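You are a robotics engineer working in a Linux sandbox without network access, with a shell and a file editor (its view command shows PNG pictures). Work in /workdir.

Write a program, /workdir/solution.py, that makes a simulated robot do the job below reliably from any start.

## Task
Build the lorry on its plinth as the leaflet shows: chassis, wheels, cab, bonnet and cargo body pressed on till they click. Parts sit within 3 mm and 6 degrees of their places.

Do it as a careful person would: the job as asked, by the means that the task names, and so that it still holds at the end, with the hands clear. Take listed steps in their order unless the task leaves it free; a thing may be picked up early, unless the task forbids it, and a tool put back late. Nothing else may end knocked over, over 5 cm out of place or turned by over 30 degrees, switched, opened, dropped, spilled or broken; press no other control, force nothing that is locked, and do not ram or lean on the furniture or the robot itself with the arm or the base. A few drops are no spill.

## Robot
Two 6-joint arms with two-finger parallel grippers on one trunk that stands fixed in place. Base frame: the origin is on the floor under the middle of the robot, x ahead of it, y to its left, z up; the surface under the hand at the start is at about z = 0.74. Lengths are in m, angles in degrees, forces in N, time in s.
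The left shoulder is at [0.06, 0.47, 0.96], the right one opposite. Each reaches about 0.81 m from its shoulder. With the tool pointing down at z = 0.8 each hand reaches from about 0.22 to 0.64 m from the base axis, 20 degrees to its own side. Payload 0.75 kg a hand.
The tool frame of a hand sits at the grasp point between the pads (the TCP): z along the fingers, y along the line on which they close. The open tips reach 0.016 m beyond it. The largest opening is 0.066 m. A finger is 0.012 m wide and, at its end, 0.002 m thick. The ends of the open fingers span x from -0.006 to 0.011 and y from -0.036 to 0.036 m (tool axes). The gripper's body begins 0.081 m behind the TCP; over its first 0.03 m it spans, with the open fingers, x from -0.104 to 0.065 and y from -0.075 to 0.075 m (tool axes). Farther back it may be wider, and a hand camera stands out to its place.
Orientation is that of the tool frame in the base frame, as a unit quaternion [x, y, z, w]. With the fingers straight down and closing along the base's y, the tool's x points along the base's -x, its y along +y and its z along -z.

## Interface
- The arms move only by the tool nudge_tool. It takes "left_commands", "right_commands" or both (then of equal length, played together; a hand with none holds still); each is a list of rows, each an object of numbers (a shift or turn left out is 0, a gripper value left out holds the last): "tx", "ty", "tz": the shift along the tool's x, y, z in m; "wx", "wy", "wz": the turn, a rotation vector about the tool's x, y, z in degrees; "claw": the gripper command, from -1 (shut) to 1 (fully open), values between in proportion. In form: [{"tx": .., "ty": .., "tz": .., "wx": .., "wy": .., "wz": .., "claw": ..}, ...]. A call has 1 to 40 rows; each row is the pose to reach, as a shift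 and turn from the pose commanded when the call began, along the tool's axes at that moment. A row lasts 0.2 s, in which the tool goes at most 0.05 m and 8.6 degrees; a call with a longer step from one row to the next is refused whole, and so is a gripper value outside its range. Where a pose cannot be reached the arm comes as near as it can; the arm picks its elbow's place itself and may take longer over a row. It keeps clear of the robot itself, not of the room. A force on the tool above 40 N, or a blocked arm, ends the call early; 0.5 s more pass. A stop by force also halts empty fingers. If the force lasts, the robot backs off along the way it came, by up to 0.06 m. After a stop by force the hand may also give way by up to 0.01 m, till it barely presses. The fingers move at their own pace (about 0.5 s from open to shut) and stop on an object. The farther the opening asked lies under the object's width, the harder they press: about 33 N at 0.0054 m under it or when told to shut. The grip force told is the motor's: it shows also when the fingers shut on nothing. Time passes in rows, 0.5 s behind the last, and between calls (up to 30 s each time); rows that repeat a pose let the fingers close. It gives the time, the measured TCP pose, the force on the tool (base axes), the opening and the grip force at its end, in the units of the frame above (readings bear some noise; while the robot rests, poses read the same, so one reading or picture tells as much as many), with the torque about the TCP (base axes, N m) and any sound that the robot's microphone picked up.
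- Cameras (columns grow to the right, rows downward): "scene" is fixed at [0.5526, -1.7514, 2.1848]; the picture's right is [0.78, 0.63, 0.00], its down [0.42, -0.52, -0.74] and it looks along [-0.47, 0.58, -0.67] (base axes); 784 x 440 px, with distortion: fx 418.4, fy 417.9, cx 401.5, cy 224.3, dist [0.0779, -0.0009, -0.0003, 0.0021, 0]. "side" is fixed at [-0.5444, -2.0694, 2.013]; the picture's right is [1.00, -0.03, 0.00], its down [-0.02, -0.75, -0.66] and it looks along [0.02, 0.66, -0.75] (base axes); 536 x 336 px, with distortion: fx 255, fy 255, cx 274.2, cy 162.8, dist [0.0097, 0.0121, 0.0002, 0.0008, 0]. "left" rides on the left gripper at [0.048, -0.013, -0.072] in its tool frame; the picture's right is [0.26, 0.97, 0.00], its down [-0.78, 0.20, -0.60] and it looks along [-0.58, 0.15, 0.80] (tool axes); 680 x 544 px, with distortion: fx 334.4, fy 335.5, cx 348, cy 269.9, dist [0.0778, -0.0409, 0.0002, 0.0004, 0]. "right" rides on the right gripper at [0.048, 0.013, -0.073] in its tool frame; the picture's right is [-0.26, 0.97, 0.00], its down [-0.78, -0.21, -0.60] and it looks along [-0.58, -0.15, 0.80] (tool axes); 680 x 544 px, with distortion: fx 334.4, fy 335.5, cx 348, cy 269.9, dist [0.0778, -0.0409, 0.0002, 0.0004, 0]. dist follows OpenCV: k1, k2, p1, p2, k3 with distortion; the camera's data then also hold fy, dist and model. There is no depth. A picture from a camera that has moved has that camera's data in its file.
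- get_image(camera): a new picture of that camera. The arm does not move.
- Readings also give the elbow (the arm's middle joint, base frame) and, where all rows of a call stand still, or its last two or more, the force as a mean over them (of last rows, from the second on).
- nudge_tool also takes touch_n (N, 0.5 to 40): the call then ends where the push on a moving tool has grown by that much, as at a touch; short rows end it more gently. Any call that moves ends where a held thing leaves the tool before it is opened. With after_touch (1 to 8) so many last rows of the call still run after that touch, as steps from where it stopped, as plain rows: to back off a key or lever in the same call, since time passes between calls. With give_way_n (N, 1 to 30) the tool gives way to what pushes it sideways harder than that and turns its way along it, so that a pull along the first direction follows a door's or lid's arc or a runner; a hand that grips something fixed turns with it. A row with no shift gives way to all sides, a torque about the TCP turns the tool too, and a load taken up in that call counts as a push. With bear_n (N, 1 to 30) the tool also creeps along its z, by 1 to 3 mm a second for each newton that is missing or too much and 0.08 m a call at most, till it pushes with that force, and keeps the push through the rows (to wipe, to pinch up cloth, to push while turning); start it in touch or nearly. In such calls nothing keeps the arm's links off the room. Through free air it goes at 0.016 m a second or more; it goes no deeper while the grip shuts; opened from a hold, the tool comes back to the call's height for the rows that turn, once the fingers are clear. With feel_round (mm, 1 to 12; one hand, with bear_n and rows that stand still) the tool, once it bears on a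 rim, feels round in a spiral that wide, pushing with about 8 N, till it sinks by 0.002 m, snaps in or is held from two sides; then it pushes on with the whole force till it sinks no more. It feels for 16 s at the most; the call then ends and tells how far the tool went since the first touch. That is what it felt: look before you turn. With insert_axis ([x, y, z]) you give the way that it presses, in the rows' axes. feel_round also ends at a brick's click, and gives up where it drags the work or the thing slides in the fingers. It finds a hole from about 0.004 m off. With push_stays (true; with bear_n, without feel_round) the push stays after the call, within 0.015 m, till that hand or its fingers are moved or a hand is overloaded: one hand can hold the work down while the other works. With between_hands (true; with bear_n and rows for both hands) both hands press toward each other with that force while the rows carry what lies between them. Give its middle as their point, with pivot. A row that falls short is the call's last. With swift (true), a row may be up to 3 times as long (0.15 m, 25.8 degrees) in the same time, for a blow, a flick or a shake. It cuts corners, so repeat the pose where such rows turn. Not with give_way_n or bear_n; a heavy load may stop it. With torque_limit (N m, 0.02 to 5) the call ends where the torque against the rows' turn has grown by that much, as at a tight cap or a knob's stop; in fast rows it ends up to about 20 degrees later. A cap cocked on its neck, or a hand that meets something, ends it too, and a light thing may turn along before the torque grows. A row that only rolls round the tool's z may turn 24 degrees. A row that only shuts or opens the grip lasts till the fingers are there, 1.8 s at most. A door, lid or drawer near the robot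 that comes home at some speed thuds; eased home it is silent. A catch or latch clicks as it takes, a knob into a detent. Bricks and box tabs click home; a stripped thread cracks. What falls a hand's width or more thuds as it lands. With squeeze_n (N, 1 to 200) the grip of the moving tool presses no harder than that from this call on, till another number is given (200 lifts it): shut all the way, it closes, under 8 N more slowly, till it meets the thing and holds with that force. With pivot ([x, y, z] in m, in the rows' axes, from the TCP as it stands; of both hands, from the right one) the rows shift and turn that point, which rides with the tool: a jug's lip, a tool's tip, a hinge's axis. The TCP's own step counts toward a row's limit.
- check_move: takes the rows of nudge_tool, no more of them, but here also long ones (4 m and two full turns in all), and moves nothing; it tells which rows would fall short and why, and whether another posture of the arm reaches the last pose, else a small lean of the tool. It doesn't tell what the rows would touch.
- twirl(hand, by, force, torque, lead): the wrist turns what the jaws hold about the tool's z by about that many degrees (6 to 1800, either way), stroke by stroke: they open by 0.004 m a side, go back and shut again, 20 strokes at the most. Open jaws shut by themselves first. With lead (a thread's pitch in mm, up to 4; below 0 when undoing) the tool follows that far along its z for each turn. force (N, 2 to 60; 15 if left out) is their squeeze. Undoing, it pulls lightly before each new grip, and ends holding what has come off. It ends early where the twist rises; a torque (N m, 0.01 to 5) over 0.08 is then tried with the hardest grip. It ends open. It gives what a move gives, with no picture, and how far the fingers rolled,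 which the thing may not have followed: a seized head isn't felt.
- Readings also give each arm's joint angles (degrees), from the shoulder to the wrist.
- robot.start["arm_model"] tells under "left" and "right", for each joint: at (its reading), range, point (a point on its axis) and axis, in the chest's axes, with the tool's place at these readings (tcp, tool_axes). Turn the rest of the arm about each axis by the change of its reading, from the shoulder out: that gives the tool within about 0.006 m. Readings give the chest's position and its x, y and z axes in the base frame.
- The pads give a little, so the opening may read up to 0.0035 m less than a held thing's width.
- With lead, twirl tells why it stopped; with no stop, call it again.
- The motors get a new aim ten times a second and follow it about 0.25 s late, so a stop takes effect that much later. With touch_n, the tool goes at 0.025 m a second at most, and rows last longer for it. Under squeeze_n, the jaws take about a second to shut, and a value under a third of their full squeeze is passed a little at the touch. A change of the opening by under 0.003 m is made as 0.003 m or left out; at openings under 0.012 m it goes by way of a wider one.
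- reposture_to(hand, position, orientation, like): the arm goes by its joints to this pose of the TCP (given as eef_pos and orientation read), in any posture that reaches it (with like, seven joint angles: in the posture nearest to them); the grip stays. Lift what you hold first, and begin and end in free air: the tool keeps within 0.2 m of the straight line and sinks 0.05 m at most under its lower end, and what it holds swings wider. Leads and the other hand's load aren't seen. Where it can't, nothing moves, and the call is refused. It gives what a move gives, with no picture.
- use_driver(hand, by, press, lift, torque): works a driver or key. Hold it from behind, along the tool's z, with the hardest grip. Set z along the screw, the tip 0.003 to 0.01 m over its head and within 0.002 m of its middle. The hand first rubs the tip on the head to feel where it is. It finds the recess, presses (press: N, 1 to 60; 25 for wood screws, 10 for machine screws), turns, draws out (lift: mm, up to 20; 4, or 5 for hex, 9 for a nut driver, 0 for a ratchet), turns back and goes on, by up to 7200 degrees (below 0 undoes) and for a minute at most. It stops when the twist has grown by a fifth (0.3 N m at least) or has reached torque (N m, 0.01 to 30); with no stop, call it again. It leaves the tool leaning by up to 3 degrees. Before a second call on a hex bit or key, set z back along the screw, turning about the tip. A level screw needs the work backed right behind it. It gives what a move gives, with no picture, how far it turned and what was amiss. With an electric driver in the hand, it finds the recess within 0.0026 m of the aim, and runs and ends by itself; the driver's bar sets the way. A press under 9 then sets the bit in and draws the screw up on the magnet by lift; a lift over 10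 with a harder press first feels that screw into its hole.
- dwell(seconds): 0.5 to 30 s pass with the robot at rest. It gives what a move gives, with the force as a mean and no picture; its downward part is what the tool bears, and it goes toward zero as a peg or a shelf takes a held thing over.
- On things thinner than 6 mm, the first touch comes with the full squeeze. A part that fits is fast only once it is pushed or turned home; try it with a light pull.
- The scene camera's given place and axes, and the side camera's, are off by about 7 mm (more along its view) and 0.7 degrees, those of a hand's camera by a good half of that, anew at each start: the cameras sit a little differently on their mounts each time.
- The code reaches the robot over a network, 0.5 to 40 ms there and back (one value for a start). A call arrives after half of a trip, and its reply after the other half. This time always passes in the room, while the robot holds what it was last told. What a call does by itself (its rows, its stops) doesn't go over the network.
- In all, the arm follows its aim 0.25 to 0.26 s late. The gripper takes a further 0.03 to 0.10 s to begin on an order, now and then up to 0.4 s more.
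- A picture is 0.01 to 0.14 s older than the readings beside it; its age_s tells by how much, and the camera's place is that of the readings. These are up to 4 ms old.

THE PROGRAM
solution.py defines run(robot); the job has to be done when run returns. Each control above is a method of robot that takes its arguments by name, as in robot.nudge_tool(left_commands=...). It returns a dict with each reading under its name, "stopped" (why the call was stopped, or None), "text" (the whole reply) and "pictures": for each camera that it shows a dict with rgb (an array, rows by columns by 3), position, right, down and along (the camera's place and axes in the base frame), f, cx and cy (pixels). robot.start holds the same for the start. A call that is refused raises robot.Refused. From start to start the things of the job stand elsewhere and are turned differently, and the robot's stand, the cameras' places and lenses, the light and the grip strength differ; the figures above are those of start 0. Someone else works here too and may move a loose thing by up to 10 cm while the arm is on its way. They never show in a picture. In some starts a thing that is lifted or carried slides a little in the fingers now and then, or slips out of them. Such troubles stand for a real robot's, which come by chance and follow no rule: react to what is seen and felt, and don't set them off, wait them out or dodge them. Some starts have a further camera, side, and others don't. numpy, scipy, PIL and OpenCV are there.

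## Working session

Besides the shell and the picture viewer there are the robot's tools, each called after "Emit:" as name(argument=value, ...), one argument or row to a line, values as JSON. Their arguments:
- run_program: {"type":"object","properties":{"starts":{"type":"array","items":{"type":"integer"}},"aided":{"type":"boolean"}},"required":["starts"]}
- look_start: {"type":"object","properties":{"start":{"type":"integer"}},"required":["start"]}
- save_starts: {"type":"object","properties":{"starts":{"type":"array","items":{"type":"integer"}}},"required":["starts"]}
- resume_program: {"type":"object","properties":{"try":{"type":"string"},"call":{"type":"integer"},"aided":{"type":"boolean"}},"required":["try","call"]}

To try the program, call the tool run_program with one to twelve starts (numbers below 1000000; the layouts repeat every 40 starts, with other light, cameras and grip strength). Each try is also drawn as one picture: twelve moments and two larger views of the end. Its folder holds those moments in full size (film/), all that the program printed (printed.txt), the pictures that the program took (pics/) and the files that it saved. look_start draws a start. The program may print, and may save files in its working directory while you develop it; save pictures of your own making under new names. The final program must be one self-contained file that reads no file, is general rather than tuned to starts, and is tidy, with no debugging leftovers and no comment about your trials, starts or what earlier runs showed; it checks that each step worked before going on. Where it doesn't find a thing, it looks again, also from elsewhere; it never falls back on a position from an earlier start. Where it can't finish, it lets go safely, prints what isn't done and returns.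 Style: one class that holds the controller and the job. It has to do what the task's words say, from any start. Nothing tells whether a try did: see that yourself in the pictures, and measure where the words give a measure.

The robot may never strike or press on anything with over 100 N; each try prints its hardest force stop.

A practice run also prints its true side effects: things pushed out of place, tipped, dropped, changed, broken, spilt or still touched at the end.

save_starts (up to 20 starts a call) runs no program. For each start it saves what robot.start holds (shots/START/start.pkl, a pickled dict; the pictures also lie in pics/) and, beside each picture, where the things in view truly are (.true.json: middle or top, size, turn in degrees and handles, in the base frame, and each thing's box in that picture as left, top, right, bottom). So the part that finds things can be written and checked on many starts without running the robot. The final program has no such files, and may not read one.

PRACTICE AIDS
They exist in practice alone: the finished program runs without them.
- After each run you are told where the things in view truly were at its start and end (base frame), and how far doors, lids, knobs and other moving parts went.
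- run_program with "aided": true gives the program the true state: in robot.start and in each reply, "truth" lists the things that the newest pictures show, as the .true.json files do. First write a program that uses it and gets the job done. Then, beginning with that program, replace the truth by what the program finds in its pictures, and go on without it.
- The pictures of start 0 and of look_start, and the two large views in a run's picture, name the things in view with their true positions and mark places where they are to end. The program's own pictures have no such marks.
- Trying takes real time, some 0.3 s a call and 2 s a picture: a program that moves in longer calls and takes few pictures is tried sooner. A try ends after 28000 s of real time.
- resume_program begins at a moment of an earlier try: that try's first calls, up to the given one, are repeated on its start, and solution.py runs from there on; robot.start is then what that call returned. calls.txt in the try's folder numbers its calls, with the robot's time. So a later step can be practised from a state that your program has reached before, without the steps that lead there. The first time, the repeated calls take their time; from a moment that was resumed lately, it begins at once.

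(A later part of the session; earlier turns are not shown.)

```bash
cd /workdir && cat src/g_move.py
```

```text
    # ------------------------------------------------------------ moving

    def play(self, tracks):
        """Sends (arm, commanded poses) tracks in step; tells whether they ran to their end."""
        length = max(len(poses) for _, poses in tracks)
        for begin in range(0, length, 40):
            rows, ends = {}, []
            for arm, poses in tracks:
                poses = [poses[min(k, len(poses) - 1)] for k in range(begin, min(begin + 40, length))]
                shifts = [gap(arm.command, T) * ([1] * 3 + [180 / np.pi] * 3) for T in poses]
                rows[arm.name + '_commands'] = [
                    dict(zip(('tx', 'ty', 'tz', 'wx', 'wy', 'wz'), map(float, v)), claw=arm.claw) for v in shifts]
                ends.append(poses[-1])
            self.read(self.robot.nudge_tool(**rows))
            text, stopped = self.reply['text'], self.reply['stopped']
            for (arm, _), end in zip(tracks, ends):
                arm.command = arm.reading if stopped else end
                arm.adrift |= bool(stopped) or 'out of reach' in text
            if stopped:
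                return False
        return True

    def drive(self, tracks):
        """Plays tracks that have to run to their end."""
        if not self.play([(arm, self.bridged(arm.command, poses)) for arm, poses in tracks]):
            raise RuntimeError(self.reply['stopped'])

    def lead(self, arm, q, drift):
        """How far the command has to lead soft joints that drift up (1), down (-1) or not at all."""
        sag = np.array([[[0, 0.85, 0.2, 0.2, 0.2, 0]], [[0, 0.3, 0.2, 0.2, 0.2, 0]]]) * gravity_load(arm.side, q)
        falling, rising = arm.lag[:, None] - sag
        return (rising + falling) / 2 + drift * (rising - falling) / 2

    def track(self, arm, waypoints, pace, force=np.zeros(3)):
        """Commanded poses that take the readings through the waypoints, and the joints' drift at the end."""
        path = [arm.q]
        for q in waypoints:
            tools = forward(arm.side, np.linspace(path[-1], q, 9)).tool
            strides = np.linalg.norm(np.reshape([gap(A, B) for A, B in zip(tools, tools[1:])], (-1, 2, 3)), axis=2)
            path += list(np.linspace(path[-1], q, int(8 * (strides / [0.032, 0.11]).max() / pace) + 2)[1:])
        drifts = [np.zeros(6)]
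        for change in np.diff(path, axis=0):
            drifts.append(np.clip(drifts[-1] + change / 0.1, -1, 1))
        path, drifts = np.array(path[1:] + path[-1:] * 2), np.array(drifts[1:] + drifts[-1:] + drifts[:1])
        commands = path + self.lead(arm, path, drifts) + give(arm.side, path, force, TIP_CORNERS.mean(0))
        return forward(arm.side, commands).tool, drifts[-2]

    @staticmethod
    def bridged(start, poses):
        """The poses, with others in between wherever a row would be too long."""
        rows = [start]
        for T in poses:
            last, v = rows[-1], gap(rows[-1], T)
            count = int(max(np.linalg.norm(v[:3]) / 0.048, np.linalg.norm(v[3:]) / 0.145)) + 1
            rows += [last @ step(v * k / count) for k in range(1, count + 1)]
        return rows[1:]

    def follow(self, arm, waypoints, pace=1.0, learn=True):
        poses, drift = self.track(arm, waypoints, pace)
        self.drive([(arm, poses)])
        if learn:
            arm.lag += 0.3 * np.clip(waypoints[-1] - arm.q, -0.4, 0.4) * np.array([drift == -1, drift == 1])

    def line(self, arm, T):
        """Waypoints of the straight way to T, as far as the arm reaches."""
        start = self.tool(arm)
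        v = gap(start, T)
        count = int(np.linalg.norm(v[:3]) / 0.012) + 1
        q = self.joints(arm, np.array([start @ step(v * k / count) for k in range(1, count + 1)]))
        return list(q[np.cumprod(joint_room(q) > -4) > 0]) or [arm.q]

    def settle(self, arm, T, within):
        """Goes straight to a pose nearby, and corrects until the readings agree; tells whether the way was free."""
        for rounds in range(4):
            off, turned = np.linalg.norm(gap(self.tool(arm), T).reshape(2, 3), axis=1)
            if off < within and turned < within * 12 or rounds > 1 and off > BLOCKED:
                break
            self.follow(arm, self.line(arm, T), 0.4)
        return np.linalg.norm(gap(self.tool(arm), T)[:3]) < BLOCKED

    def open_to(self, arm, width):
        arm.claw = float(np.clip(2 * width / FULL_OPENING - 1, -1, 1))
        self.drive([(arm, [arm.command] * 2)])

    def park(self, arm):
        """Takes an arm out of the way; there, an absolute move makes its commanded pose known again."""
        if arm.command is not None and np.abs(arm.q - PARK).max() > 4:
            self.travel(arm, PARK)
        if arm.adrift:
            arm.command, arm.adrift = forward(arm.side, PARK).tool, False
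            self.read(self.robot.reposture_to(
                hand=arm.name, position=arm.command[:3, 3].tolist(), like=np.insert(PARK, 2, 0).tolist(),
                orientation=Rotation.from_matrix(arm.command[:3, :3]).as_quat().tolist()))

    def exert(self, arm, T, force, point):
        """Pushes with a point of the tool, so that the tool keeps the pose T for all that its joints give."""
        q = self.joints(arm, T)[None]
        bend = give(arm.side, q, force, point)
        command = forward(arm.side, q + bend + self.lead(arm, q, np.clip(bend / 0.2, -1, 1))).tool[0]
        self.drive([(arm, [arm.command @ step(gap(arm.command, command) / 2), command, command])])

    def push(self, arm, way, point, forces):
        """Pushes along a way, harder and harder, till it clicks or gives way; level pushes slant down, never up."""
        start, extra, sounds = self.tool(arm), np.zeros(3), self.snaps + self.pops
        slanted = way - Z * 0.25 * (1 + way[2])
        for force in forces:
            shift = self.tool(arm)[:3, 3] - start[:3, 3]
            if self.snaps + self.pops > sounds or np.linalg.norm(shift) > 0.008:
                break
            self.exert(arm, pose(way * (shift @ way)) @ start, slanted * force + extra, point)
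            extra = np.clip(extra + 0.6 * np.clip(slanted * force + arm.force, -5, 5), -10, (10, 10, -10 * way[2]))

    def lean(self, arm, degrees):
        """Sets the joints' aims so far from where they would rest."""
        q = arm.q[None]
        way = gap(arm.command, forward(arm.side, q + self.lead(arm, q, 0) + degrees).tool[0])
        shares = np.linspace(0, 1, int(np.linalg.norm(way[:3]) / 0.012) + 2)[1:]
        self.drive([(arm, [arm.command @ step(way * share) for share in shares])])

    def relax(self, arm, force=np.zeros(3)):
        self.lean(arm, give(arm.side, arm.q, force, PINCH_POINT))

    def band(self, arm):
        """The middle and the half width of the leads within which an arm's joints stick."""
        middle, edge = self.lead(arm, np.array([arm.q] * 2), np.c_[0:2])
        return middle, 0.85 * (edge - middle)

    def steer(self, arm, point, wanted, bias):
        """The plain shift of the command that makes the sticking joints move a point as wanted, and their changes."""
        rates, (middle, half) = point_rates(arm.side, arm.q, point), self.band(arm)
        lead, shift = np.clip(joints_for(arm.side, arm.command) - arm.q - middle - bias, -half, half), np.zeros(3)
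        for reach in (0.002, 0.001, 0.0005, 0.0002):
            shifts = shift + reach * self.scatter
            leads = lead + shifts @ np.linalg.inv(rates)[:, :3].T
            changes = leads - (1 - CREEPING) * np.clip(leads, -half, half)
            errors = (changes @ rates.T - np.r_[wanted, 0, 0, 0]) * np.repeat([1, 0.04], 3)
            k = ((errors ** 2).sum(1) + 0.01 * (shifts ** 2).sum(1)).argmin()
            shift = shifts[k]
        return shift, changes[k]

    def creep(self, arm, T, point, way, entry):
        """Edges a point of the tool along a way to where it is at T; where it catches, from entry on, it circles."""
        heading = np.linalg.solve(point_rates(arm.side, arm.q, point), np.r_[way, 0, 0, 0])
        self.lean(arm, self.band(arm)[1] * np.clip(heading * 0.03, -0.8, 0.8))
        across, bias, offset, mark, stuck, free = np.linalg.svd(way[None])[2][1:], 0.0, 0.0, np.inf, 0, 0.0
        slack, sounds = (arm.command - arm.reading)[:3, 3], self.snaps + self.pops
        for _ in range(160):
            error, q = apply(T, point) - apply(self.tool(arm), point), arm.q
            left, lead, stuck = error @ way, (arm.command - arm.reading)[:3, 3] @ way, stuck + 1
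            aside, clear, inside = error - way * left, left > entry + 0.002, left < entry - 0.003
            if left < mark - 0.0007:
                offset = -aside if stuck > 9 and not clear else offset
                free = lead if left > entry or mark > 1 else min(lead, free + 0.001)
                mark, stuck = left, 0
            angle = np.sqrt(5.5 * max(stuck - 7, 0)) * (not clear)
            self.trace(left, aside, (lead - free) * 1000, -arm.force @ way, stuck)
            arrived, blocked = left < (0.0015 if stuck > 3 else -0.001), angle > 15 or stuck > 15 and (clear or not entry)
            if arrived or blocked or self.snaps + self.pops > sounds:
                break
            aside = aside + offset + np.array([np.cos(angle), np.sin(angle)]) @ across * angle * 0.00013
            ahead = 0.0014 if inside else 0.001 * np.clip(1.5 - np.linalg.norm(aside) / 0.001, 0.4, 1)
            shift, changes = self.steer(arm, point, aside * (0.25 if inside else 0.5) + way * ahead, bias)
            strain = across @ ((arm.command - arm.reading)[:3, 3] + shift - slack) @ across
            shift -= strain * (1 - LEADS[2] / max(np.linalg.norm(strain), LEADS[2]))
            shift -= way * max(lead + shift @ way - free - LEADS[not (clear or inside)] - 0.0001 * stuck, 0)
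            self.drive([(arm, [pose(shift) @ arm.command])])
            bias = np.clip(bias + 0.3 * (changes - arm.q + q), -0.4, 0.4)
        self.drive([(arm, [pose(way * min(free - lead, 0)) @ arm.command])])

    # ------------------------------------------------------------ keeping clear

    def limbs(self, arm, q=None):
        """An arm's fingers, hand and forearm as obstacles."""
        q = arm.q if q is None else q
        chain = forward(arm.side, q + self.misreading(arm, q))
        along = Rotation.align_vectors([chain.points[3] - chain.points[2]], [Z])[0].as_matrix()
        return self.fingers(chain.tool, arm.width) + [
            (self.forms['hand'], chain.tool), (self.forms['forearm'], pose(chain.points[2], along))]

    def obstacles(self, but=()):
        return self.furniture + [self.platform] + self.items(but)

    def hand_balls(self, width):
        """The hand as balls in the tool's axes; they grow with the distance from the fingertips."""
        finger = self.finger_skin + Y * width / 2
        points = np.vstack([finger, finger * [1, -1, 1], self.hand_skin])
        return points, np.interp(-points[:, 2], [0.0, 0.04, 0.1], [0, 0.002, 0.006])

    def room(self, arm, q, width, items, limit=0.008, load=None):
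        """The least gap between the items and an arm, with the body that it holds, at each of many readings."""
        chain = forward(arm.side, q + self.misreading(arm, q))
        points, radii = self.hand_balls(width)
        if load:
            extra = apply(load.T, load.form.points[load.form.lottery < 0.25])
            points, radii = np.vstack([points, extra]), np.r_[radii, np.zeros(len(extra))]
        forearms = pose(chain.points[:, 2], chain.axes[:, 3, :, None] * -arm.side * Z)
        return np.minimum(clearance(items, chain.tool, points, radii, limit),
                          clearance(items, forearms, np.linspace(0 * Z, FOREARM * Z, 8), 0.04, limit))

    def route(self, arm, q):
        """Waypoints of the lowest clear way to a reading, with the hand drawn back at its ends if need be; or none."""
        items, options = self.obstacles([arm.held]) + self.limbs(self.other(arm)), []
        for backs in ((0, 0), (0, 0.07), (0.07, 0), (0.07, 0.07)):
            ends = [self.joints(arm, self.tool(arm, end) @ pose(-Z * back)) if back else end
                    for end, back in zip((arm.q, q), backs)]
            if any(back and joint_room(end) < -3 for end, back in zip(ends, backs)):
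                continue
            for height in (0, 0.05, 0.1, 0.16, 0.22):
                top = self.tool(arm, np.array(ends))[:, 2, 3].max() + height
                route = [arm.q, ends[0]] + [self.raised(arm, end, top) for end in ends if height] + [ends[1], q]
                route = route[:1] + [b for a, b in zip(route, route[1:]) if a is not b]
                path = np.vstack([np.linspace(a, b, int(np.abs(b - a).max() / 1.5) + 2) for a, b in zip(route, route[1:])])
                gaps = self.room(arm, path, arm.width, items, 0.025, arm.held)
                tips = self.tool(arm, path)[:, :3, 3]
                wanted = np.minimum(*[gaps[k] - 0.002 + 0.15 * np.linalg.norm(tips - tips[k], axis=1) for k in (0, -1)])
                if gaps.min() > min(gaps[0], gaps[-1], 0.002) - 0.001:
                    options.append(((gaps - np.minimum(wanted, 0.024)).min(), route))
                    if options[-1][0] > 0:
                        break
            if options:
                return max(options, key=lambda option: option[0])[1][1:]
        return []

    def travel(self, arm, q):
        """Goes a clear way to a reading; if there is none, by way of the parking place or with the other arm parked."""
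        route = self.route(arm, q)
        if not route:
            mover = self.other(arm) if q is PARK else arm
            self.follow(mover, self.route(mover, PARK) or self.fail('no clear way'))
        self.follow(arm, route or self.route(arm, q) or self.fail('no clear way'))

    def raised(self, arm, q, level):
        """A reading with the tool above where it is at q: straight up as far as it reaches, then from the shoulder."""
        T = self.tool(arm, q)
        for share in (1, 0.7, 0.4, 0):
            higher = self.joints(arm, pose(Z * share * (level - T[2, 3])) @ T)
            if joint_room(higher) > -3 and np.abs(higher - q).max() < 50:
                break
        reach = np.hypot(T[0, 3] - 0.06, T[1, 3] - 0.47 * arm.side)
        return higher - np.eye(6)[1] * np.degrees((1 - share) * (level - T[2, 3]) / reach)

    def face(self, arm, target, sights, turned=0.0, avoid=()):
        """Makes the camera look at a point, by the cheapest sight that the arm can take; tells whether it could."""
        lens, tools, costs = arm.mount @ pose(rotation=turn(X, 16)), [], []
        for direction, distance, cost in sights:
            rolls = Rotation.align_vectors([direction], [Z])[0].as_matrix() @ about(Z, np.arange(0, 360, 15))
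            tools += list(pose(target - direction * distance, rolls) @ inverse(lens))
            costs += [cost] * len(rolls)
        q = self.joints(arm, np.array(tools))
        costs = costs + 0.7 * np.abs(q[:, 3]) + 0.5 * np.abs(q[:, 5] - turned) + 1e4 * (joint_room(q) < 4)
        items = self.obstacles([arm.held]) + self.limbs(self.other(arm)) + list(avoid)
        for some in np.array_split(np.argsort(costs)[:(costs < 1e4).sum()], 20):
            clear = some[self.room(arm, q[some], arm.width, items, 0.03, arm.held) > 0.029] if len(some) else some
            route = self.route(arm, q[clear[0]]) if len(clear) else []
            if route:
                self.follow(arm, route)
                return True
        return False

    def watch(self, holder, carrier, T):
        """Brings the free hand to where it sees a part go onto its carrier at T; returns the arms that see it."""
        arm, body, spot = self.other(holder), holder.held, (T @ holder.held.T)[:3, 3]
        marks = [apply(self.where(thing), thing.form.points) for thing in (body, carrier)]
        marks = [points[np.argsort(np.linalg.norm(points - spot, axis=1) * self.random.random(len(points)))[:120]]
                 for points in marks]
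        items, own = self.items() + self.limbs(holder), unit(spot - (T @ holder.mount)[:3, 3])
        directions = [turn(Z, heading) @ turn(Y, dip) @ X for heading in range(0, 360, 20) for dip in (22, 36, 50)]
        merits = []
        for direction in directions:
            eye = spot - direction * 0.2
            shown = [(cast(items, eye, unit(points - eye)).t > np.linalg.norm(points - eye, axis=1) - 0.001).mean()
                     for points in marks]
            merits.append(np.sqrt(np.prod(np.add(shown, 0.01))) * (0.3 + np.linalg.norm(np.cross(direction, own))))
        sights = [(direction, distance, 300 * (1 - merit / max(merits)) + 900 * distance)
                  for direction, merit in zip(directions, merits) for distance in (0.17, 0.21, 0.26, 0.32)]
        ahead = [limb for back in (0, HOVER) for limb in self.limbs(holder, self.joints(holder, T @ pose(-Z * back)))]
        self.open_freely(arm, FULL_OPENING)
        return [holder, arm] if self.face(arm, spot, sights, avoid=ahead) else [holder]

    def back_off(self, arm):
        """Draws the hand back along its fingers or upward, whichever is clearer."""
        T, items = self.tool(arm), self.obstacles([arm.held])
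        ways = [self.line(arm, pose(way * HOVER) @ T) for way in (-T[:3, 2], unit(Z - T[:3, 2]), Z)]
        gaps = [self.room(arm, np.array(way), arm.width, items, 0.005, arm.held).min() + 5e-4 * len(way) for way in ways]
        self.follow(arm, ways[int(np.argmax(gaps))], 0.3, learn=False)

    def open_freely(self, arm, width):
        """Opens or shuts an empty hand, drawing it back first where the fingers lack room."""
        for _ in range(2):
            if self.room(arm, arm.q[None], width, self.obstacles())[0] < 0.005:
                self.back_off(arm)
        self.open_to(arm, width)
```

```bash
cd /workdir && cat src/f_find.py
```

```text
    # ------------------------------------------------------------ finding things

    def match_slab(self, view, body, paint, around, radius):
        """The place near a point where a flat rectangular body covers the most of its colour in a view."""
        cell, half = 0.005, np.linalg.norm(body.form.high[:2]) + 0.005
        count, inner = 2 * int((half + radius) / cell) + 1, 2 * int(half / cell) + 1
        ground = (pixel_grid((0, 0), (count, count), 1) - count // 2) * cell + around[:2]
        points = apply(inverse(self.camera(view)), np.c_[ground, np.full(len(ground), TABLE + 0.01)])
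        uv = pixels(view, points)
        seen = sample(view.tones, uv.reshape(count, count, 2)).reshape(-1, 3)
        hit = cast(self.scene(view)[0][:4], np.zeros(3), unit(points))
        chroma = np.linalg.norm((seen - view.cast - TONES[PAINTS.index(paint)])[:, 1:], axis=1)
        votes = np.clip((0.16 - chroma) * 20, -1, 1) * (usable(view, uv) & (hit.item < 0) & (points[:, 2] > 0.05))
        best = None
        for yaw in np.arange(-12, 13, 1.5):
            local = np.abs((pixel_grid((0, 0), (inner, inner), 1) - inner // 2) * cell @ turn(Z, yaw)[:2, :2])
            beyond = (local - body.form.high[:2]).max(1)
            template = np.where(beyond < 0, 0.3 + (beyond > -0.025), -1.0 * (beyond < 0.02))
            scores = cv2.matchTemplate(np.float32(votes).reshape(count, -1), np.float32(template).reshape(inner, -1), cv2.TM_CCORR)
            _, score, _, at = cv2.minMaxLoc(scores)
            if best is None or score > best[0]:
                best = score, pose(np.r_[around[:2] + (np.array(at) - len(scores) // 2) * cell, TABLE], turn(Z, yaw))
        return best[1]

    def refit(self, views, schedule):
        """Calibrates the views' arms afresh on the mats and the plinth."""
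        cameras = [self.camera(view) for view in views]
        for view, camera in zip(views, cameras):
            k = slice(view.arm.slot, view.arm.slot + 24)
            view.arm.calibration[:], self.covariance[k], self.covariance[:, k] = 0, 0, 0
            self.covariance[k, k] = np.diag(CALIBRATION ** 2)
            view.error = gap(self.tool(view.arm, view.q), camera @ inverse(view.arm.mount))
        for body in self.bodies:
            self.doubt(body, (40, 40, 0.1), (0.02, 0.02, 5))
        self.adjust(views, schedule)

    def find_mat(self, arm):
        """Looks at an arm's mat from several sides, which also shows how far the arm's readings are off."""
        mat, views, mirror = self.add_body(arm.name + ' mat'), [], np.array([1, arm.side, 1])
        target = np.array([0.44, 0.06 + 0.28 * arm.side, TABLE])
        for offset, along, distance, turned in MAT_VIEWS:
            if not self.face(arm, target + offset * mirror, sights_along(along * mirror, distance), turned):
                raise RuntimeError('no place to look from')
            view, = self.look([arm])
            place = self.match_slab(view, mat, 'mat', target, 0.16 if not views else 0.07 if len(views) < 3 else 0.02)
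            if not views:
                mat.T, mat.found = place, True
            tool = self.tool(arm, view.q)
            view.error = gap(tool, mat.T @ inverse(place) @ tool) * (len(views) < 3)
            views.append(view)
            if len(views) <= 3:
                self.refit(views, WIDEST_FIT)
            target = mat.T[:3, 3]
            for _, T in self.furniture if arm is self.left else ():
                T[:2, 3] = target[:2]
        self.refit(views, WIDE_FIT)
        self.mats.append(mat)
        self.park(arm)
        return views

    def survey(self):
        """Finds the mats, the plinth and the parts."""
        self.bodies, self.mats, self.covariance = [], [], self.covariance[:48, :48]
        self.make_way(None)
        views = self.find_mat(self.left)
        self.mats[0].found = False
        views += self.find_mat(self.right)
        self.mats[0].found = True
        self.plinth = self.add_body('plinth')
        between = (self.mats[0].T + self.mats[1].T)[:3, 3] / 2
        self.plinth.T, self.plinth.found = self.match_slab(views[len(MAT_VIEWS) - 1], self.plinth, 'slate', between, 0.05), True
        self.refit(views, WIDEST_FIT)
        self.find_parts(views)
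        for body in self.bodies:
            body.home = body.T
            body.sure |= body.kind not in PINCHES

    def ground(self, places):
        """The height of the table, mat or plinth at each of many places."""
        height = np.full(len(places), TABLE)
        for slab in self.mats + [self.plinth]:
            over = (np.abs((places[:, :2] - slab.T[:2, 3]) @ slab.T[:2, :2]) < slab.form.high[:2]).all(1)
            height[over] = TABLE + slab.form.highs[0, 2]
        return height

    def mask(self, view, body=None):
        """Notes where a view shows bare backdrop, or strikes one more body out of that."""
        rays = sight(view, pixel_grid((0, 0), view.size, 2))
        items, owners = self.scene(view)
        if body:
            view.open &= cast([item for item, owner in zip(items, owners) if owner is body], np.zeros(3), rays).item < 0
            return
        hit = cast(items + [(form, inverse(self.camera(view)) @ T) for form, T in self.furniture[1:]], np.zeros(3), rays)
        fixed = [self.table[0]] + [body.form for body in self.mats + [self.plinth]]
        view.open = np.isin(hit.item, [k for k, ((form, _), owner) in enumerate(zip(items, owners))
                                       if any(form is other for other in fixed) or getattr(owner, 'fitted', False)])
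        view.backdrop = np.maximum(plausibility(view, hit.paint, 1.7) + 0.8, -2.6)

    def guesses(self, body, looks, places, askew):
        """The likeliest ways in which a part lies at one of the places, flat or askew on top of other things."""
        form, random, count = body.form, np.random.default_rng(0), 12000 * (1 + askew)
        turns, heights = map(np.array, zip(*form.rests))
        leans = int(form.size < LARGE and not askew)

        def poses(g):
            """Rows of x, y, yaw, rest, whether it leans on a slab's edge, height and two tilts, as middles and turns."""
            rest, arm = g[:, 3].astype(int), 0.3 * form.size * g[:, 4:5]
            levels = np.array([self.ground(g[:, :2] + arm * way) for way in ((0, 1), (0, -1), (-1, 0), (1, 0))])
            tilts = (levels[::2] - levels[1::2]).T * 2 / form.size + g[:, 6:]
            turned = Rotation.from_rotvec(np.c_[tilts, np.zeros(len(g))]).as_matrix() @ about(Z, g[:, 2]) @ turns[rest]
            return np.c_[g[:, :2], levels.mean(0) + heights[rest] + np.abs(g[:, 5])], turned

        points = np.c_[places, self.ground(places) + 0.012 + 0.03 * askew]
        hints = [sample(cv2.blur(maps.max(0), (5, 5)), pixels(view, apply(inverse(camera), points))[:, None] / 2)
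                 for view, maps, camera in looks]
        odds = np.mean(hints, 0).ravel() ** 2 + 1e-4
        spread = np.r_[form.size, form.size, 110, 0, 0, askew * np.array([0.08, 1.5, 1.5])]
        g = np.c_[places[random.choice(len(places), count, p=odds / odds.sum())], random.uniform(0, 360, count),
                  random.integers(0, len(turns), count), random.integers(0, 1 + leans, count),
                  random.normal(size=(count, 3)) * askew * [0.05, 0.2, 0.2]]
        for detail, keep, jitter in SIFTINGS[:2] * askew + SIFTINGS + [(150, 5 + 3 * leans, 0)]:
            middles, turned = poses(g)
            merits = sum(support(*look, form, middles, turned, detail) for look in looks) * (1 + 0.12 * (g[:, 3] == 0))
            order = np.argsort(-merits)
            g = g[order[distinct(body.kind, form.size, middles[order], turned[order], keep)]]
            if jitter:
                g = np.vstack([g, np.c_[g[:, :4], leans - g[:, 4], g[:, 5:]]]
                              + [g + random.normal(size=g.shape) * spread * jitter for _ in range(30)])
        return [pose(middle, R) @ pose(-centre(form)) for middle, R in zip(*poses(g))]

    def rate(self, body, looks, T, askew):
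        """Fits a part from a guessed pose, and rates the result by its colours and edges."""
        body.parent, body.T, body.found, large = None, T, True, body.form.size > LARGE
        self.doubt(body, *(((6, 6, 0.1), (0.05, 0.05, 6)) if large and not askew else ((4, 4, 2 + 2 * askew), (5, 5, 8))))
        self.adjust([look[0] for look in looks], WIDE_FIT if large or askew else FINE_FIT, only=body)
        colours = sum(coverage(view, maps, body.form, inverse(camera) @ body.T) for view, maps, camera in looks) / 12
        rating = max(colours, 0) * min(body.score / 0.55, 1) + (body.score - 0.3) * body.seen
        return Record(rating=rating * (1 + 0.02 * body.T[2, 2] - 0.05 * askew), colours=colours, score=body.score,
                      seen=body.seen, T=body.T)

    def identify(self, body, views, places=None, poses=(), askew=False):
        """Finds how a part lies, at one of the places or near some poses; returns the ratings of all distinct ways."""
        form, looks = body.form, [(view, evidence(view, body.form), self.camera(view)) for view in views]
        fits = [self.rate(body, looks, T, askew) for T in poses]
        for loosely in range(1 + askew) if places is not None else ():
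            fits += [self.rate(body, looks, T, loosely) for T in self.guesses(body, looks, places, loosely)]
        if places is not None:
            best = max(fits, key=lambda fit: fit.rating).T
            middle, variants = apply(best, centre(form)), best[:3, :3] @ QUARTER_TURNS
            restful = (variants[:, 2] @ np.array([R[2] for R, _ in form.rests]).T).max(1)
            variants = variants[restful >= min(0.85, restful.max() - 0.1)]
            colours = sum(support(*look, form, np.tile(middle, (len(variants), 1)), variants) for look in looks)
            likely = [k for k in np.argsort(-colours) if colours[k] > 0.6 * colours.max() or variants[k, 2, 2] > 0.85]
            turns = np.concatenate([[best[:3, :3]], variants[likely]])
            for k in distinct(body.kind, form.size, np.zeros((len(turns), 3)), turns, 8)[1:]:
                fits.append(self.rate(body, looks, pose(middle, turns[k]) @ pose(-centre(form)), askew))
        fits.sort(key=lambda fit: -fit.rating)
        poses = np.array([fit.T @ pose(centre(form)) for fit in fits])
        body.T, body.score, body.seen = fits[0].T, fits[0].score, fits[0].seen
        self.doubt(body, (2, 2, 1.5), (3, 3, 4))
        return [fits[k] for k in distinct(body.kind, form.size, poses[:, :3, 3], poses[:, :3, :3], 4)]

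    def places(self, around, radius):
        """Points on the table near a place."""
        grid = pixel_grid(around[:2] - radius, around[:2] + radius, 0.004)
        return grid[np.abs(grid[:, 0] - self.table[1][0, 3]) < 0.195]

    def judge(self, body, fits, margin):
        """Keeps a part as found if its best fit is good, and as sure if no other comes near."""
        body.found = fits[0].score > 0.35 and fits[0].colours > 0
        body.sure = body.found and (len(fits) == 1 or fits[1].rating < margin * fits[0].rating)

    def find_parts(self, views):
        """Finds the parts of the leaflet's steps on and around the mats, the large ones first."""
        self.parts = [self.add_body(kind) for kind, *_ in STEPS]
        for view in views:
            self.mask(view)
        for index in FINDING_ORDER:
            body, side = self.parts[index], int(index in ON_RIGHT_MAT)
            mat, own = self.mats[side], [view for view in views if view.arm is self.arms[side]]
            if index in STANDS:
                place, angle = STANDS[index]
                fits = self.identify(body, own, poses=[mat.T @ pose(np.array(place) / 1000, turn(X, angle))])
            else:
                fits = self.identify(body, own, self.places(mat.T[:3, 3], 0.26))
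            self.judge(body, fits, 0.88)
            body.sure &= body.kind != 'drum' or body.T[2, 2] > 0.9
            for view in views:
                self.mask(view, body)

    def free_arm(self, spot):
        """The nearer empty hand, opened, with the other one out of its way."""
        arm = self.left if spot[1] > 0 else self.right
        arm = self.other(arm) if arm.held else arm
        self.park(self.other(arm))
        self.open_freely(arm, FULL_OPENING)
        return arm

    def look_round(self, spot, distance):
        """Views of a spot from three sides."""
        arm, views = self.free_arm(spot), []
        for along, turned in SPOT_VIEWS:
            if self.face(arm, spot, sights_along(np.array(along) * [1, arm.side, 1], distance), turned):
                views += self.observe([arm], WIDE_FIT)
                self.mask(views[-1])
        return views or self.fail('no place to look from')

    def check_ends(self, body, views):
        """Turns a drum's pose end for end unless its dark hole shows in the bottom rather than in the top."""
        arm, votes, circle = self.free_arm(self.middle(body)), 0, about(Z, np.arange(0, 360, 30)) @ X
        sights = [way for sign in (1, -1) for way in sights_along(sign * 0.9 * body.T[:3, 2] - Z, 0.15)]
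        if abs(body.T[2, 2]) < 0.8 and self.face(arm, self.middle(body), sights):
            views = views + self.observe([arm])
        for view in views:
            T = inverse(self.camera(view)) @ body.T
            for level, sign in ((0, 1), (body.form.high[2], -1)):
                points = apply(T, np.vstack([circle * 0.002, circle * 0.007]) + Z * level)
                facing, uv = sign * unit(points[0]) @ T[:3, 2], pixels(view, points)
                free = cast(self.scene(view)[0], np.zeros(3), unit(points)).t > np.linalg.norm(points, axis=1) - 0.002
                if facing > 0.25 and free.all() and usable(view, uv).all():
                    middle, rim = np.median(sample(view.tones, uv)[:, 0].reshape(2, -1), 1)
                    votes += sign * facing * (rim - middle - 0.12)
        self.note(f'ends {votes:.2f}')
        if votes < 0:
            body.T = body.T @ pose(Z * body.form.high[2], turn(X, 180))

    def locate(self, body):
        """Looks for a part where it was last, then all over the table, and makes sure of it from close by."""
        self.attach(body, None)
        last = np.r_[self.middle(body)[:2], TABLE + 0.02]
        for spot, radius in [(last, 0.14)] + [(slab.T[:3, 3], 0.28) for slab in self.mats + [self.plinth]]:
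            nearby = 0.02
            if not body.found:
                views = self.look_round(spot, 0.2 + 0.7 * radius)
                fits = self.identify(body, views, self.places(spot, radius), [body.T], True)
                self.judge(body, fits, 0)
                hint = max(fits, key=lambda fit: fit.colours)
                if not body.found and hint.colours > 1000 * body.form.size:
                    body.T, body.found, nearby = hint.T, True, 0.04
            if body.found:
                spot, body.hidden = self.middle(body), True
                try:
                    views = self.look_round(spot, 0.13 + 0.6 * body.form.size)
                finally:
                    body.hidden = False
                self.judge(body, self.identify(body, views, self.places(spot, nearby), [body.T], True), np.inf)
            if body.sure:
                return self.check_ends(body, views) if body.kind == 'drum' else None
        self.fail('the ' + body.kind + ' is nowhere to be seen')
```

```bash
cd /workdir && cat src/e_state.py
```

```text
# ---------------------------------------------------------------- the controller and the job

# How far an arm may be off: its joints' zeros, their sag, its camera's seat, and its joints in the present posture.
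CALIBRATION = np.radians([1.5, 1, 1, 2.5, 2, 2.5] + [0.01, 0.5, 0.5, 0.3, 0.3, 0.01] + [0.17] * 3 + [0.4] * 3 + [0.12] * 6)
VIEW_NOISE = np.array([0.0003] * 3 + [0.001] * 3)
# How a part slips in the fingers, a slab slides and a part tumbles: millimetres and degrees.
SLIP, SLIDE, TUMBLE = np.array([[[4, 0.4, 4], [2, 16, 2]], [[10, 10, 0.1], [0.02, 0.02, 3]], [[3, 3, 3], [8, 8, 8]]])
GOOD_FIT = 0.45
WIDE_FIT = ((20, (10, 6, 4)), (9, (3, 2)), (4, (1.4, 1)))
WIDEST_FIT = ((32, (18, 12, 8)),) + WIDE_FIT
FINE_FIT = ((10, (5, 3, 2)), (4, (1.4, 1)))
# Views of the left mat, mirrored for the right one: offset, direction, distance and the wrist's spin.
MAT_VIEWS = [((0, 0, 0), (0.4, 0, -1), 0.44, 0), ((0, 0, 0), (0.3, -0.4, -1), 0.38, 100), ((0, 0.02, 0), (0.35, 0.2, -1), 0.38, -100),
             ((0.07, 0.05, 0), (0.35, 0, -1), 0.29, 0), ((-0.07, 0.04, 0), (-0.1, 0, -1), 0.29, 0),
             ((0, -0.23, 0), (0.35, -0.55, -1), 0.38, 40)]
LARGE = 0.09
# Rounds of a search by colours: how many points of a part count, how many poses are kept and how far they are varied.
SIFTINGS = [(30, 120, 0.12), (60, 60, 0.06), (60, 30, 0.03), (150, 16, 0.015), (150, 12, 0.008)]
HOVER, LIFT, PICK_PLAY, DROP_PLAY, BLOCKED = 0.045, 0.03, 0.005, 0.0, 0.0035
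REGRASP_COST, HANDOVER_COST, EASY_MEETING, AWKWARD = 7, 3, 4, 5
# The plinth is towed before the cab covers the chassis, and no nearer than the seats allow. Before these steps:
# how far the left arm may have to stretch to the rear axle, and how far the plinth may come forward of the mats.
TOWS, NEAREST_STATION = {1: (0.675, 0.08), 4: (0.578, 0.11), 7: (0.578, 0.133)}, 0.38
# Pushing it back: the bumper's edge, the fingers' edge and opening, and how far it can go sideways for each metre.
BUMPER, FINGER_EDGE, PUSHING_WIDTH, SIDEWAYS = (-0.144, 0, 0.0228), np.array([0.0105, 0, 0.0057]), 0.06, 0.13
# Views of one spot: direction, mirrored for the right arm, and the wrist's spin.
SPOT_VIEWS = [((0.35, 0, -1), 0), ((0.2, -0.6, -1), 100), ((-0.1, 0.45, -1), -100)]
CLICK_FORCES, BRACE_FORCES = (8, 14, 19, 24, 28, 32, 32), (8, 16, 22, 25)
# In newtons: the squeeze on a mat's edges, the drag of a mat and of the plinth, and the downward push in towing.
SQUEEZE, DRAGS, BEARING = 17, (7.5, 14), 8
# How far the command may run ahead of a creeping hand: along its way, at the mouth of a hole, and sideways.
LEADS = 0.007, 0.003, 0.007
PARK = np.array([0, -22, 118, 0, 80, 0.0])


class LorryBuilder:
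    """Finds the parts with the hand cameras, and fits them one by one in the leaflet's order."""

    def __init__(self, robot):
        self.robot = robot
        self.forms = {kind: shape(solids) for kind, solids in kit_solids().items()}
        self.forms.update(blade=shape(finger_solids()[:1]), knuckle=shape(finger_solids()[1:], 0.1),
                          hand=shape(hand_solids(), 9),
                          forearm=shape([box(span(45), span(45), (0, 300), 'finger')], 9))
        for name, side in (('left', 1), ('right', -1)):
            self.forms.update({name + ' mat': shape(mat_solids(side)), name + ' stands': shape(mat_solids(side)[1:], 9)})
        self.platform = shape([box((-400, 180), span(600), (600, 840), 'finger')], 9), np.eye(4)
        self.furniture = [(shape(solids, 9), pose((0.34, 0.32, TABLE))) for solids in furniture_solids()]
        self.table = self.furniture[0]
        self.finger_skin = np.vstack([skin(finger_solids()[:1], 3.5), skin(finger_solids()[1:], 10)])
        self.hand_skin = skin(hand_solids(), 14)
        self.hand_corners = (points := self.hand_balls(0.01)[0])[ConvexHull(points).vertices]
        for kind in PINCHES:
            form = self.forms[kind]
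            form.aspects, form.rests, form.grasps = aspects(form), rests(form, kind in ROUND), self.grasps(kind)
        self.covariance = np.diag(np.tile(CALIBRATION, 2) ** 2)
        self.pokes = downward_turns()
        self.bodies, self.mats, self.parts, self.plinth = [], [], [], None
        self.snaps, self.pops, self.sprung, self.undone = 0, 0, np.zeros((2, 3)), []
        self.random = np.random.default_rng(0)
        self.scatter = np.vstack([np.zeros(3), self.random.normal(size=(400, 3))])
        self.arms = self.left, self.right = [
            Record(name=name, side=side, slot=slot, calibration=np.zeros(24), mount=camera_mount(side), command=None,
                   lag=np.array([[-0.15, -1.5, -0.45, -0.1, -0.3, -0.2], [0.15, -0.05, 0.4, 0.1, 0.2, 0.2]]),
                   q=PARK, parent=None, claw=1.0, held=None, grip=0.0, adrift=True)
            for name, side, slot in (('left', 1, 0), ('right', -1, 24))]
        for arm in self.arms:
            tools = offering_poses()
            costs = self.awkwardness(arm, tools, 0 * Z) + 8 * (tools[:, 2, 3] - tools[0, 2, 3])
            arm.offers = tools[costs < 6], costs[costs < 6]
        self.read(robot.start)

    # ------------------------------------------------------------ what is known: arms, cameras and bodies

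    def read(self, reply):
        self.reply = reply
        for arm in self.arms:
            turned = Rotation.from_quat(reply[arm.name + '_orientation']).as_matrix()
            arm.reading = pose(reply[arm.name + '_eef_pos'], turned)
            q = fused(arm.side, arm.reading, np.delete(reply[arm.name + '_joint angles'], 2) - JOINT_ZERO)
            self.fade(arm, np.linalg.norm(q - arm.q))
            arm.q, arm.width, arm.force = q, reply[arm.name + '_gripper_width'], np.array(reply[arm.name + '_force'])
        for sound in re.findall(r'heard:.*', reply['text']):
            self.snaps += sound.count('snap') + sound.count('click')
            self.pops += sound.count('pop')
            if 'pop' in sound:
                self.sprung = np.array([apply(self.tool(arm), PINCH_POINT) for arm in self.arms])

    def fade(self, arm, degrees):
        """Forgets an arm's error in its last posture as it moves away from that."""
        k, kept = arm.slot + np.arange(18, 24), np.exp(-degrees / 60)
        arm.calibration[18:] *= kept
        self.covariance[k] *= kept
        self.covariance[:, k] *= kept
        self.covariance[k, k] += (1 - kept ** 2) * CALIBRATION[18:] ** 2

    @staticmethod
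    def fail(reason):
        raise RuntimeError(reason)

    def other(self, arm):
        return self.right if arm is self.left else self.left

    def misreading(self, arm, q):
        zero, sag, _, present = np.degrees(arm.calibration).reshape(4, 6)
        return zero + sag * gravity_load(arm.side, q) + present

    def tool(self, arm, q=None):
        """Where the tool truly is at a reading."""
        q = arm.q if q is None else q
        return forward(arm.side, q + self.misreading(arm, q)).tool

    def joints(self, arm, T):
        """The reading at which the tool truly is at T."""
        q = joints_for(arm.side, T)
        return q - self.misreading(arm, q)

    def add_body(self, kind):
        body = Record(kind=kind, form=self.forms[kind], slot=len(self.covariance), parent=None, T=np.eye(4),
                      found=False, hidden=False, sure=False, fitted=False, clicked=False, refused=False,
                      slid=False, score=0.0, seen=0, shunned=0.0, home=None)
        self.covariance = block_diag(self.covariance, np.eye(6))
        self.bodies.append(body)
        return body

    def doubt(self, body, millimetres, degrees):
        """Restarts a body's uncertainty, in its parent's axes."""
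        k = slice(body.slot, body.slot + 6)
        self.covariance[k], self.covariance[:, k] = 0, 0
        self.covariance[k, k] = np.diag(np.r_[np.ones(3) * millimetres / 1000, np.radians(np.ones(3) * degrees)] ** 2)

    def shake(self, body, millimetres, degrees):
        """Adds to a body's uncertainty."""
        k = np.arange(6) + body.slot
        self.covariance[k, k] += np.r_[np.ones(3) * millimetres / 1000, np.radians(np.ones(3) * degrees)] ** 2

    def where(self, thing):
        """The pose of a body, or of an arm's tool."""
        if not hasattr(thing, 'form'):
            return self.tool(thing)
        return thing.T if thing.parent is None else self.where(thing.parent) @ thing.T

    def rides(self, thing, carrier):
        return thing is not None and (thing is carrier or self.rides(thing.parent, carrier))

    def middle(self, body):
        return apply(self.where(body), centre(body.form))

    def attach(self, body, parent):
        """Lets a body ride on an arm, on another body or on nothing from now on."""
        T = self.where(body)
        body.parent, body.T = parent, np.eye(4)
        body.T = inverse(self.where(body)) @ T
        for arm in self.arms:
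            arm.held = body if arm is parent else None if arm.held is body else arm.held

    def items(self, but=()):
        return [(b.form, self.where(b)) for b in self.bodies if b.found and not any(b is other for other in but)]

    def correct(self, change):
        for arm in self.arms:
            arm.calibration += change[arm.slot:arm.slot + 24]
        for body in self.bodies:
            pivot = pose(apply(body.T, centre(body.form)))
            body.T = pivot @ step(change[body.slot:body.slot + 6]) @ inverse(pivot) @ body.T

    # ------------------------------------------------------------ looking

    def look(self, arms):
        """A view from each of the arms, once they are at rest."""
        self.read(self.robot.dwell(seconds=0.5))
        views = list(map(develop, [self.robot.get_image(camera=arm.name)['pictures'][arm.name] for arm in arms]))
        for arm, view in zip(arms, views):
            view.arm, view.q, view.opening, view.other = arm, arm.q, arm.width, self.limbs(self.other(arm))
            view.error, view.noise, view.camera = np.zeros(6), VIEW_NOISE, None
            fingers = np.median(view.tones[-100:-40, np.r_[10:60, -60:-10]], (0, 1))
            view.cast[1:] = (fingers - TONES[PAINTS.index('finger')])[1:]
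        return views

    def camera(self, view):
        if view.camera is not None:
            return view.camera
        return self.tool(view.arm, view.q) @ step(view.error) @ view.arm.mount @ step(view.arm.calibration[12:18])

    def fingers(self, T, opening):
        return [(self.forms[name], T @ pose(Y * flip * opening / 2, np.diag([1, flip, 1])))
                for flip in (1, -1) for name in ('blade', 'knuckle')]

    def scene(self, view, column=0, size=0):
        """All that a view shows, in the camera's axes, and (with size) how it moves there as the state changes."""
        arm, to_camera = view.arm, inverse(self.camera(view))
        tool = inverse(arm.mount @ step(arm.calibration[12:18]))
        items = self.fingers(tool, view.opening) + [(form, to_camera @ T) for form, T in view.other + [self.table]]
        owners = [arm, None, arm] + [None] * (len(items) - 3)
        for body in self.bodies:
            if body.found and not body.hidden:
                items.append((body.form, tool @ body.T if body.parent is arm else to_camera @ self.where(body)))
                owners.append(body)
        if not size:
            return items, owners
        on_hand = np.zeros((6, size))
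        on_hand[:, arm.slot + 12:arm.slot + 18] = -np.eye(6)
        in_room = on_hand - adjoint(to_camera) @ self.arm_rates(arm, view.q, size)
        in_room[:, column:column + 6] = -adjoint(tool)
        rates = []
        for owner, (_, T) in zip(owners, items):
            rates.append(on_hand if self.rides(owner, arm) else in_room)
            while owner is not None and owner is not arm:
                own = np.zeros((6, size))
                if hasattr(owner, 'form'):
                    T = T @ inverse(owner.T)
                    own[:, owner.slot:owner.slot + 6] = adjoint(T @ pose(apply(owner.T, centre(owner.form))))
                else:
                    own = adjoint(to_camera) @ self.arm_rates(owner, owner.q, size)
                rates[-1], owner = rates[-1] + own, owner.parent
        return items, owners, rates

    def arm_rates(self, arm, q, size):
        chain, rates = forward(arm.side, q + self.misreading(arm, q)), np.zeros((6, size))
        twists = np.c_[np.cross(chain.points, chain.axes), chain.axes].T
        rates[:, arm.slot:arm.slot + 24] = np.c_[twists, twists * gravity_load(arm.side, q), np.zeros((6, 6)), twists]
        return rates

    def balance(self, view):
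        """Takes the picture's exposure and colour cast from the surfaces that should show in it."""
        uv = pixel_grid((0, 0), view.size, 16)
        paint = cast(self.scene(view)[0], np.zeros(3), sight(view, uv)).paint
        known = np.isin(paint, [PAINTS.index(name) for name in ('mat', 'slate', 'olive', 'tan')]) & usable(view, uv)
        if known.sum() > 30:
            view.cast = np.median(sample(view.tones, uv[known]) - TONES[paint[known]], 0)

    def edge_terms(self, views, reach, only):
        """For each view and thing in it: its edge points' candidates, and how they move with the state."""
        terms, first = [], len(self.covariance)
        for k, view in enumerate(views):
            items, owners, rates = self.scene(view, first + 6 * k, first + 6 * len(views))
            chosen = [i for i, owner in enumerate(owners) if owner is not None and (only is None or self.rides(owner, only))]
            edges = outline(view, items, chosen, 3.0)
            if len(edges.uv):
                offsets, merits = edge_candidates(view, edges, reach)
                motion = edge_rates(view, edges)
                terms += [Record(owner=owners[i], offsets=offsets[m], merits=merits[m], motion=motion[m], rates=rates[i])
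                          for i, m in ((i, edges.item == i) for i in chosen) if m.any()]
        return terms

    def adjust(self, views, schedule=FINE_FIT, only=None):
        """Fits the arms' calibration and all poses, or only one body's pose, to the edges in the views."""
        first = len(self.covariance)
        prior = block_diag(self.covariance, *[np.diag(view.noise ** 2) for view in views])
        moved = np.concatenate([np.zeros(first)] + [view.error for view in views])
        free = np.arange(len(prior)) if only is None else only.slot + np.arange(6)
        information = np.linalg.inv(prior[np.ix_(free, free)])
        for reach, blurs in schedule:
            for view in views if only is None else ():
                self.balance(view)
            terms, change = self.edge_terms(views, reach, only), np.zeros(len(prior))
            for blur in np.repeat(blurs, 3):
                matrix, pull = information.copy(), -information @ moved[free]
                for term in terms:
                    aim, term.trust = assign(term.offsets, term.merits, term.motion @ (term.rates @ change), blur)
                    weights = term.trust * np.clip(term.trust.mean() * 6 - 1.2, 0.02, 1) / blur ** 2 / (1 + len(aim) / 80)
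                    rates, weighted = term.rates[:, free], term.motion.T * weights
                    matrix += rates.T @ (weighted @ term.motion @ rates)
                    pull += rates.T @ (weighted @ aim)
                change[free] = np.linalg.solve(matrix, pull)
            self.correct(change)
            moved += change
            for view, error in zip(views, moved[first:].reshape(-1, 6)):
                view.error = error.copy()
        if only is None:
            self.covariance = np.linalg.inv(matrix)[:first, :first]
        for body in self.bodies if only is None else [only]:
            body.seen, score = self.agreement(body, [term for term in terms if self.rides(term.owner, body)])
            kept = 0 if only else max(1 - body.seen / 100, 0)
            body.score = kept * body.score + (1 - kept) * score

    @staticmethod
    def agreement(body, terms):
        """The number of a body's edge points and their mean trust; a long body has to agree both along and across."""
        trust = np.concatenate([np.zeros(0)] + [term.trust for term in terms])
        score = trust.sum() / (len(trust) + 1)
        if terms and body.form.size > 0.15:
            pulls = np.vstack([term.motion @ term.rates[:, body.slot:body.slot + 3] for term in terms])
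            pulls = (pulls @ body.T[:3, :2]) ** 2
            pulls /= pulls.sum(1, keepdims=True) + 1e-9
            score = min(score, *(trust @ pulls + 20 * score) / (pulls.sum(0) + 20) + 0.06)
        return len(trust), score

    def search(self, body, views):
        """Fits a body from other poses near its own, and keeps one that is clearly better."""
        held = any(body is arm.held for arm in self.arms)
        spread = SLIP if held else TUMBLE if body.kind in PINCHES else SLIDE
        pivot, start = pose(PINCH_POINT if held else apply(body.T, centre(body.form))), body.T
        best = 1.15 * max(body.score, 0.38 * (spread is SLIDE)) ** 2 * body.seen, start
        self.doubt(body, *spread)
        for shift, angles in self.random.normal(size=(10, 2, 3)) * spread:
            body.T = pivot @ step(np.r_[shift / 1000, np.radians(angles)]) @ inverse(pivot) @ start
            self.adjust(views, WIDE_FIT, only=body)
            best = max(best, (body.score ** 2 * body.seen, body.T), key=lambda fit: fit[0])
            if body.score > GOOD_FIT + 0.05 and best[1] is body.T:
                break
        body.T = best[1]
        self.doubt(body, *spread / 3)

    def observe(self, arms, schedule=FINE_FIT, suspects=()):
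        """Fits all to a view from each of the arms; suspects that fit badly are tried in other poses."""
        views = self.look(arms)
        for view in views:
            view.noise = VIEW_NOISE / 5
            self.fade(view.arm, 1)
        self.adjust(views, schedule)
        for body in suspects:
            if body.score < GOOD_FIT and body.seen > 40:
                self.search(body, views)
                self.adjust(views)
        for view in views:
            view.camera = self.camera(view)
        return views
```

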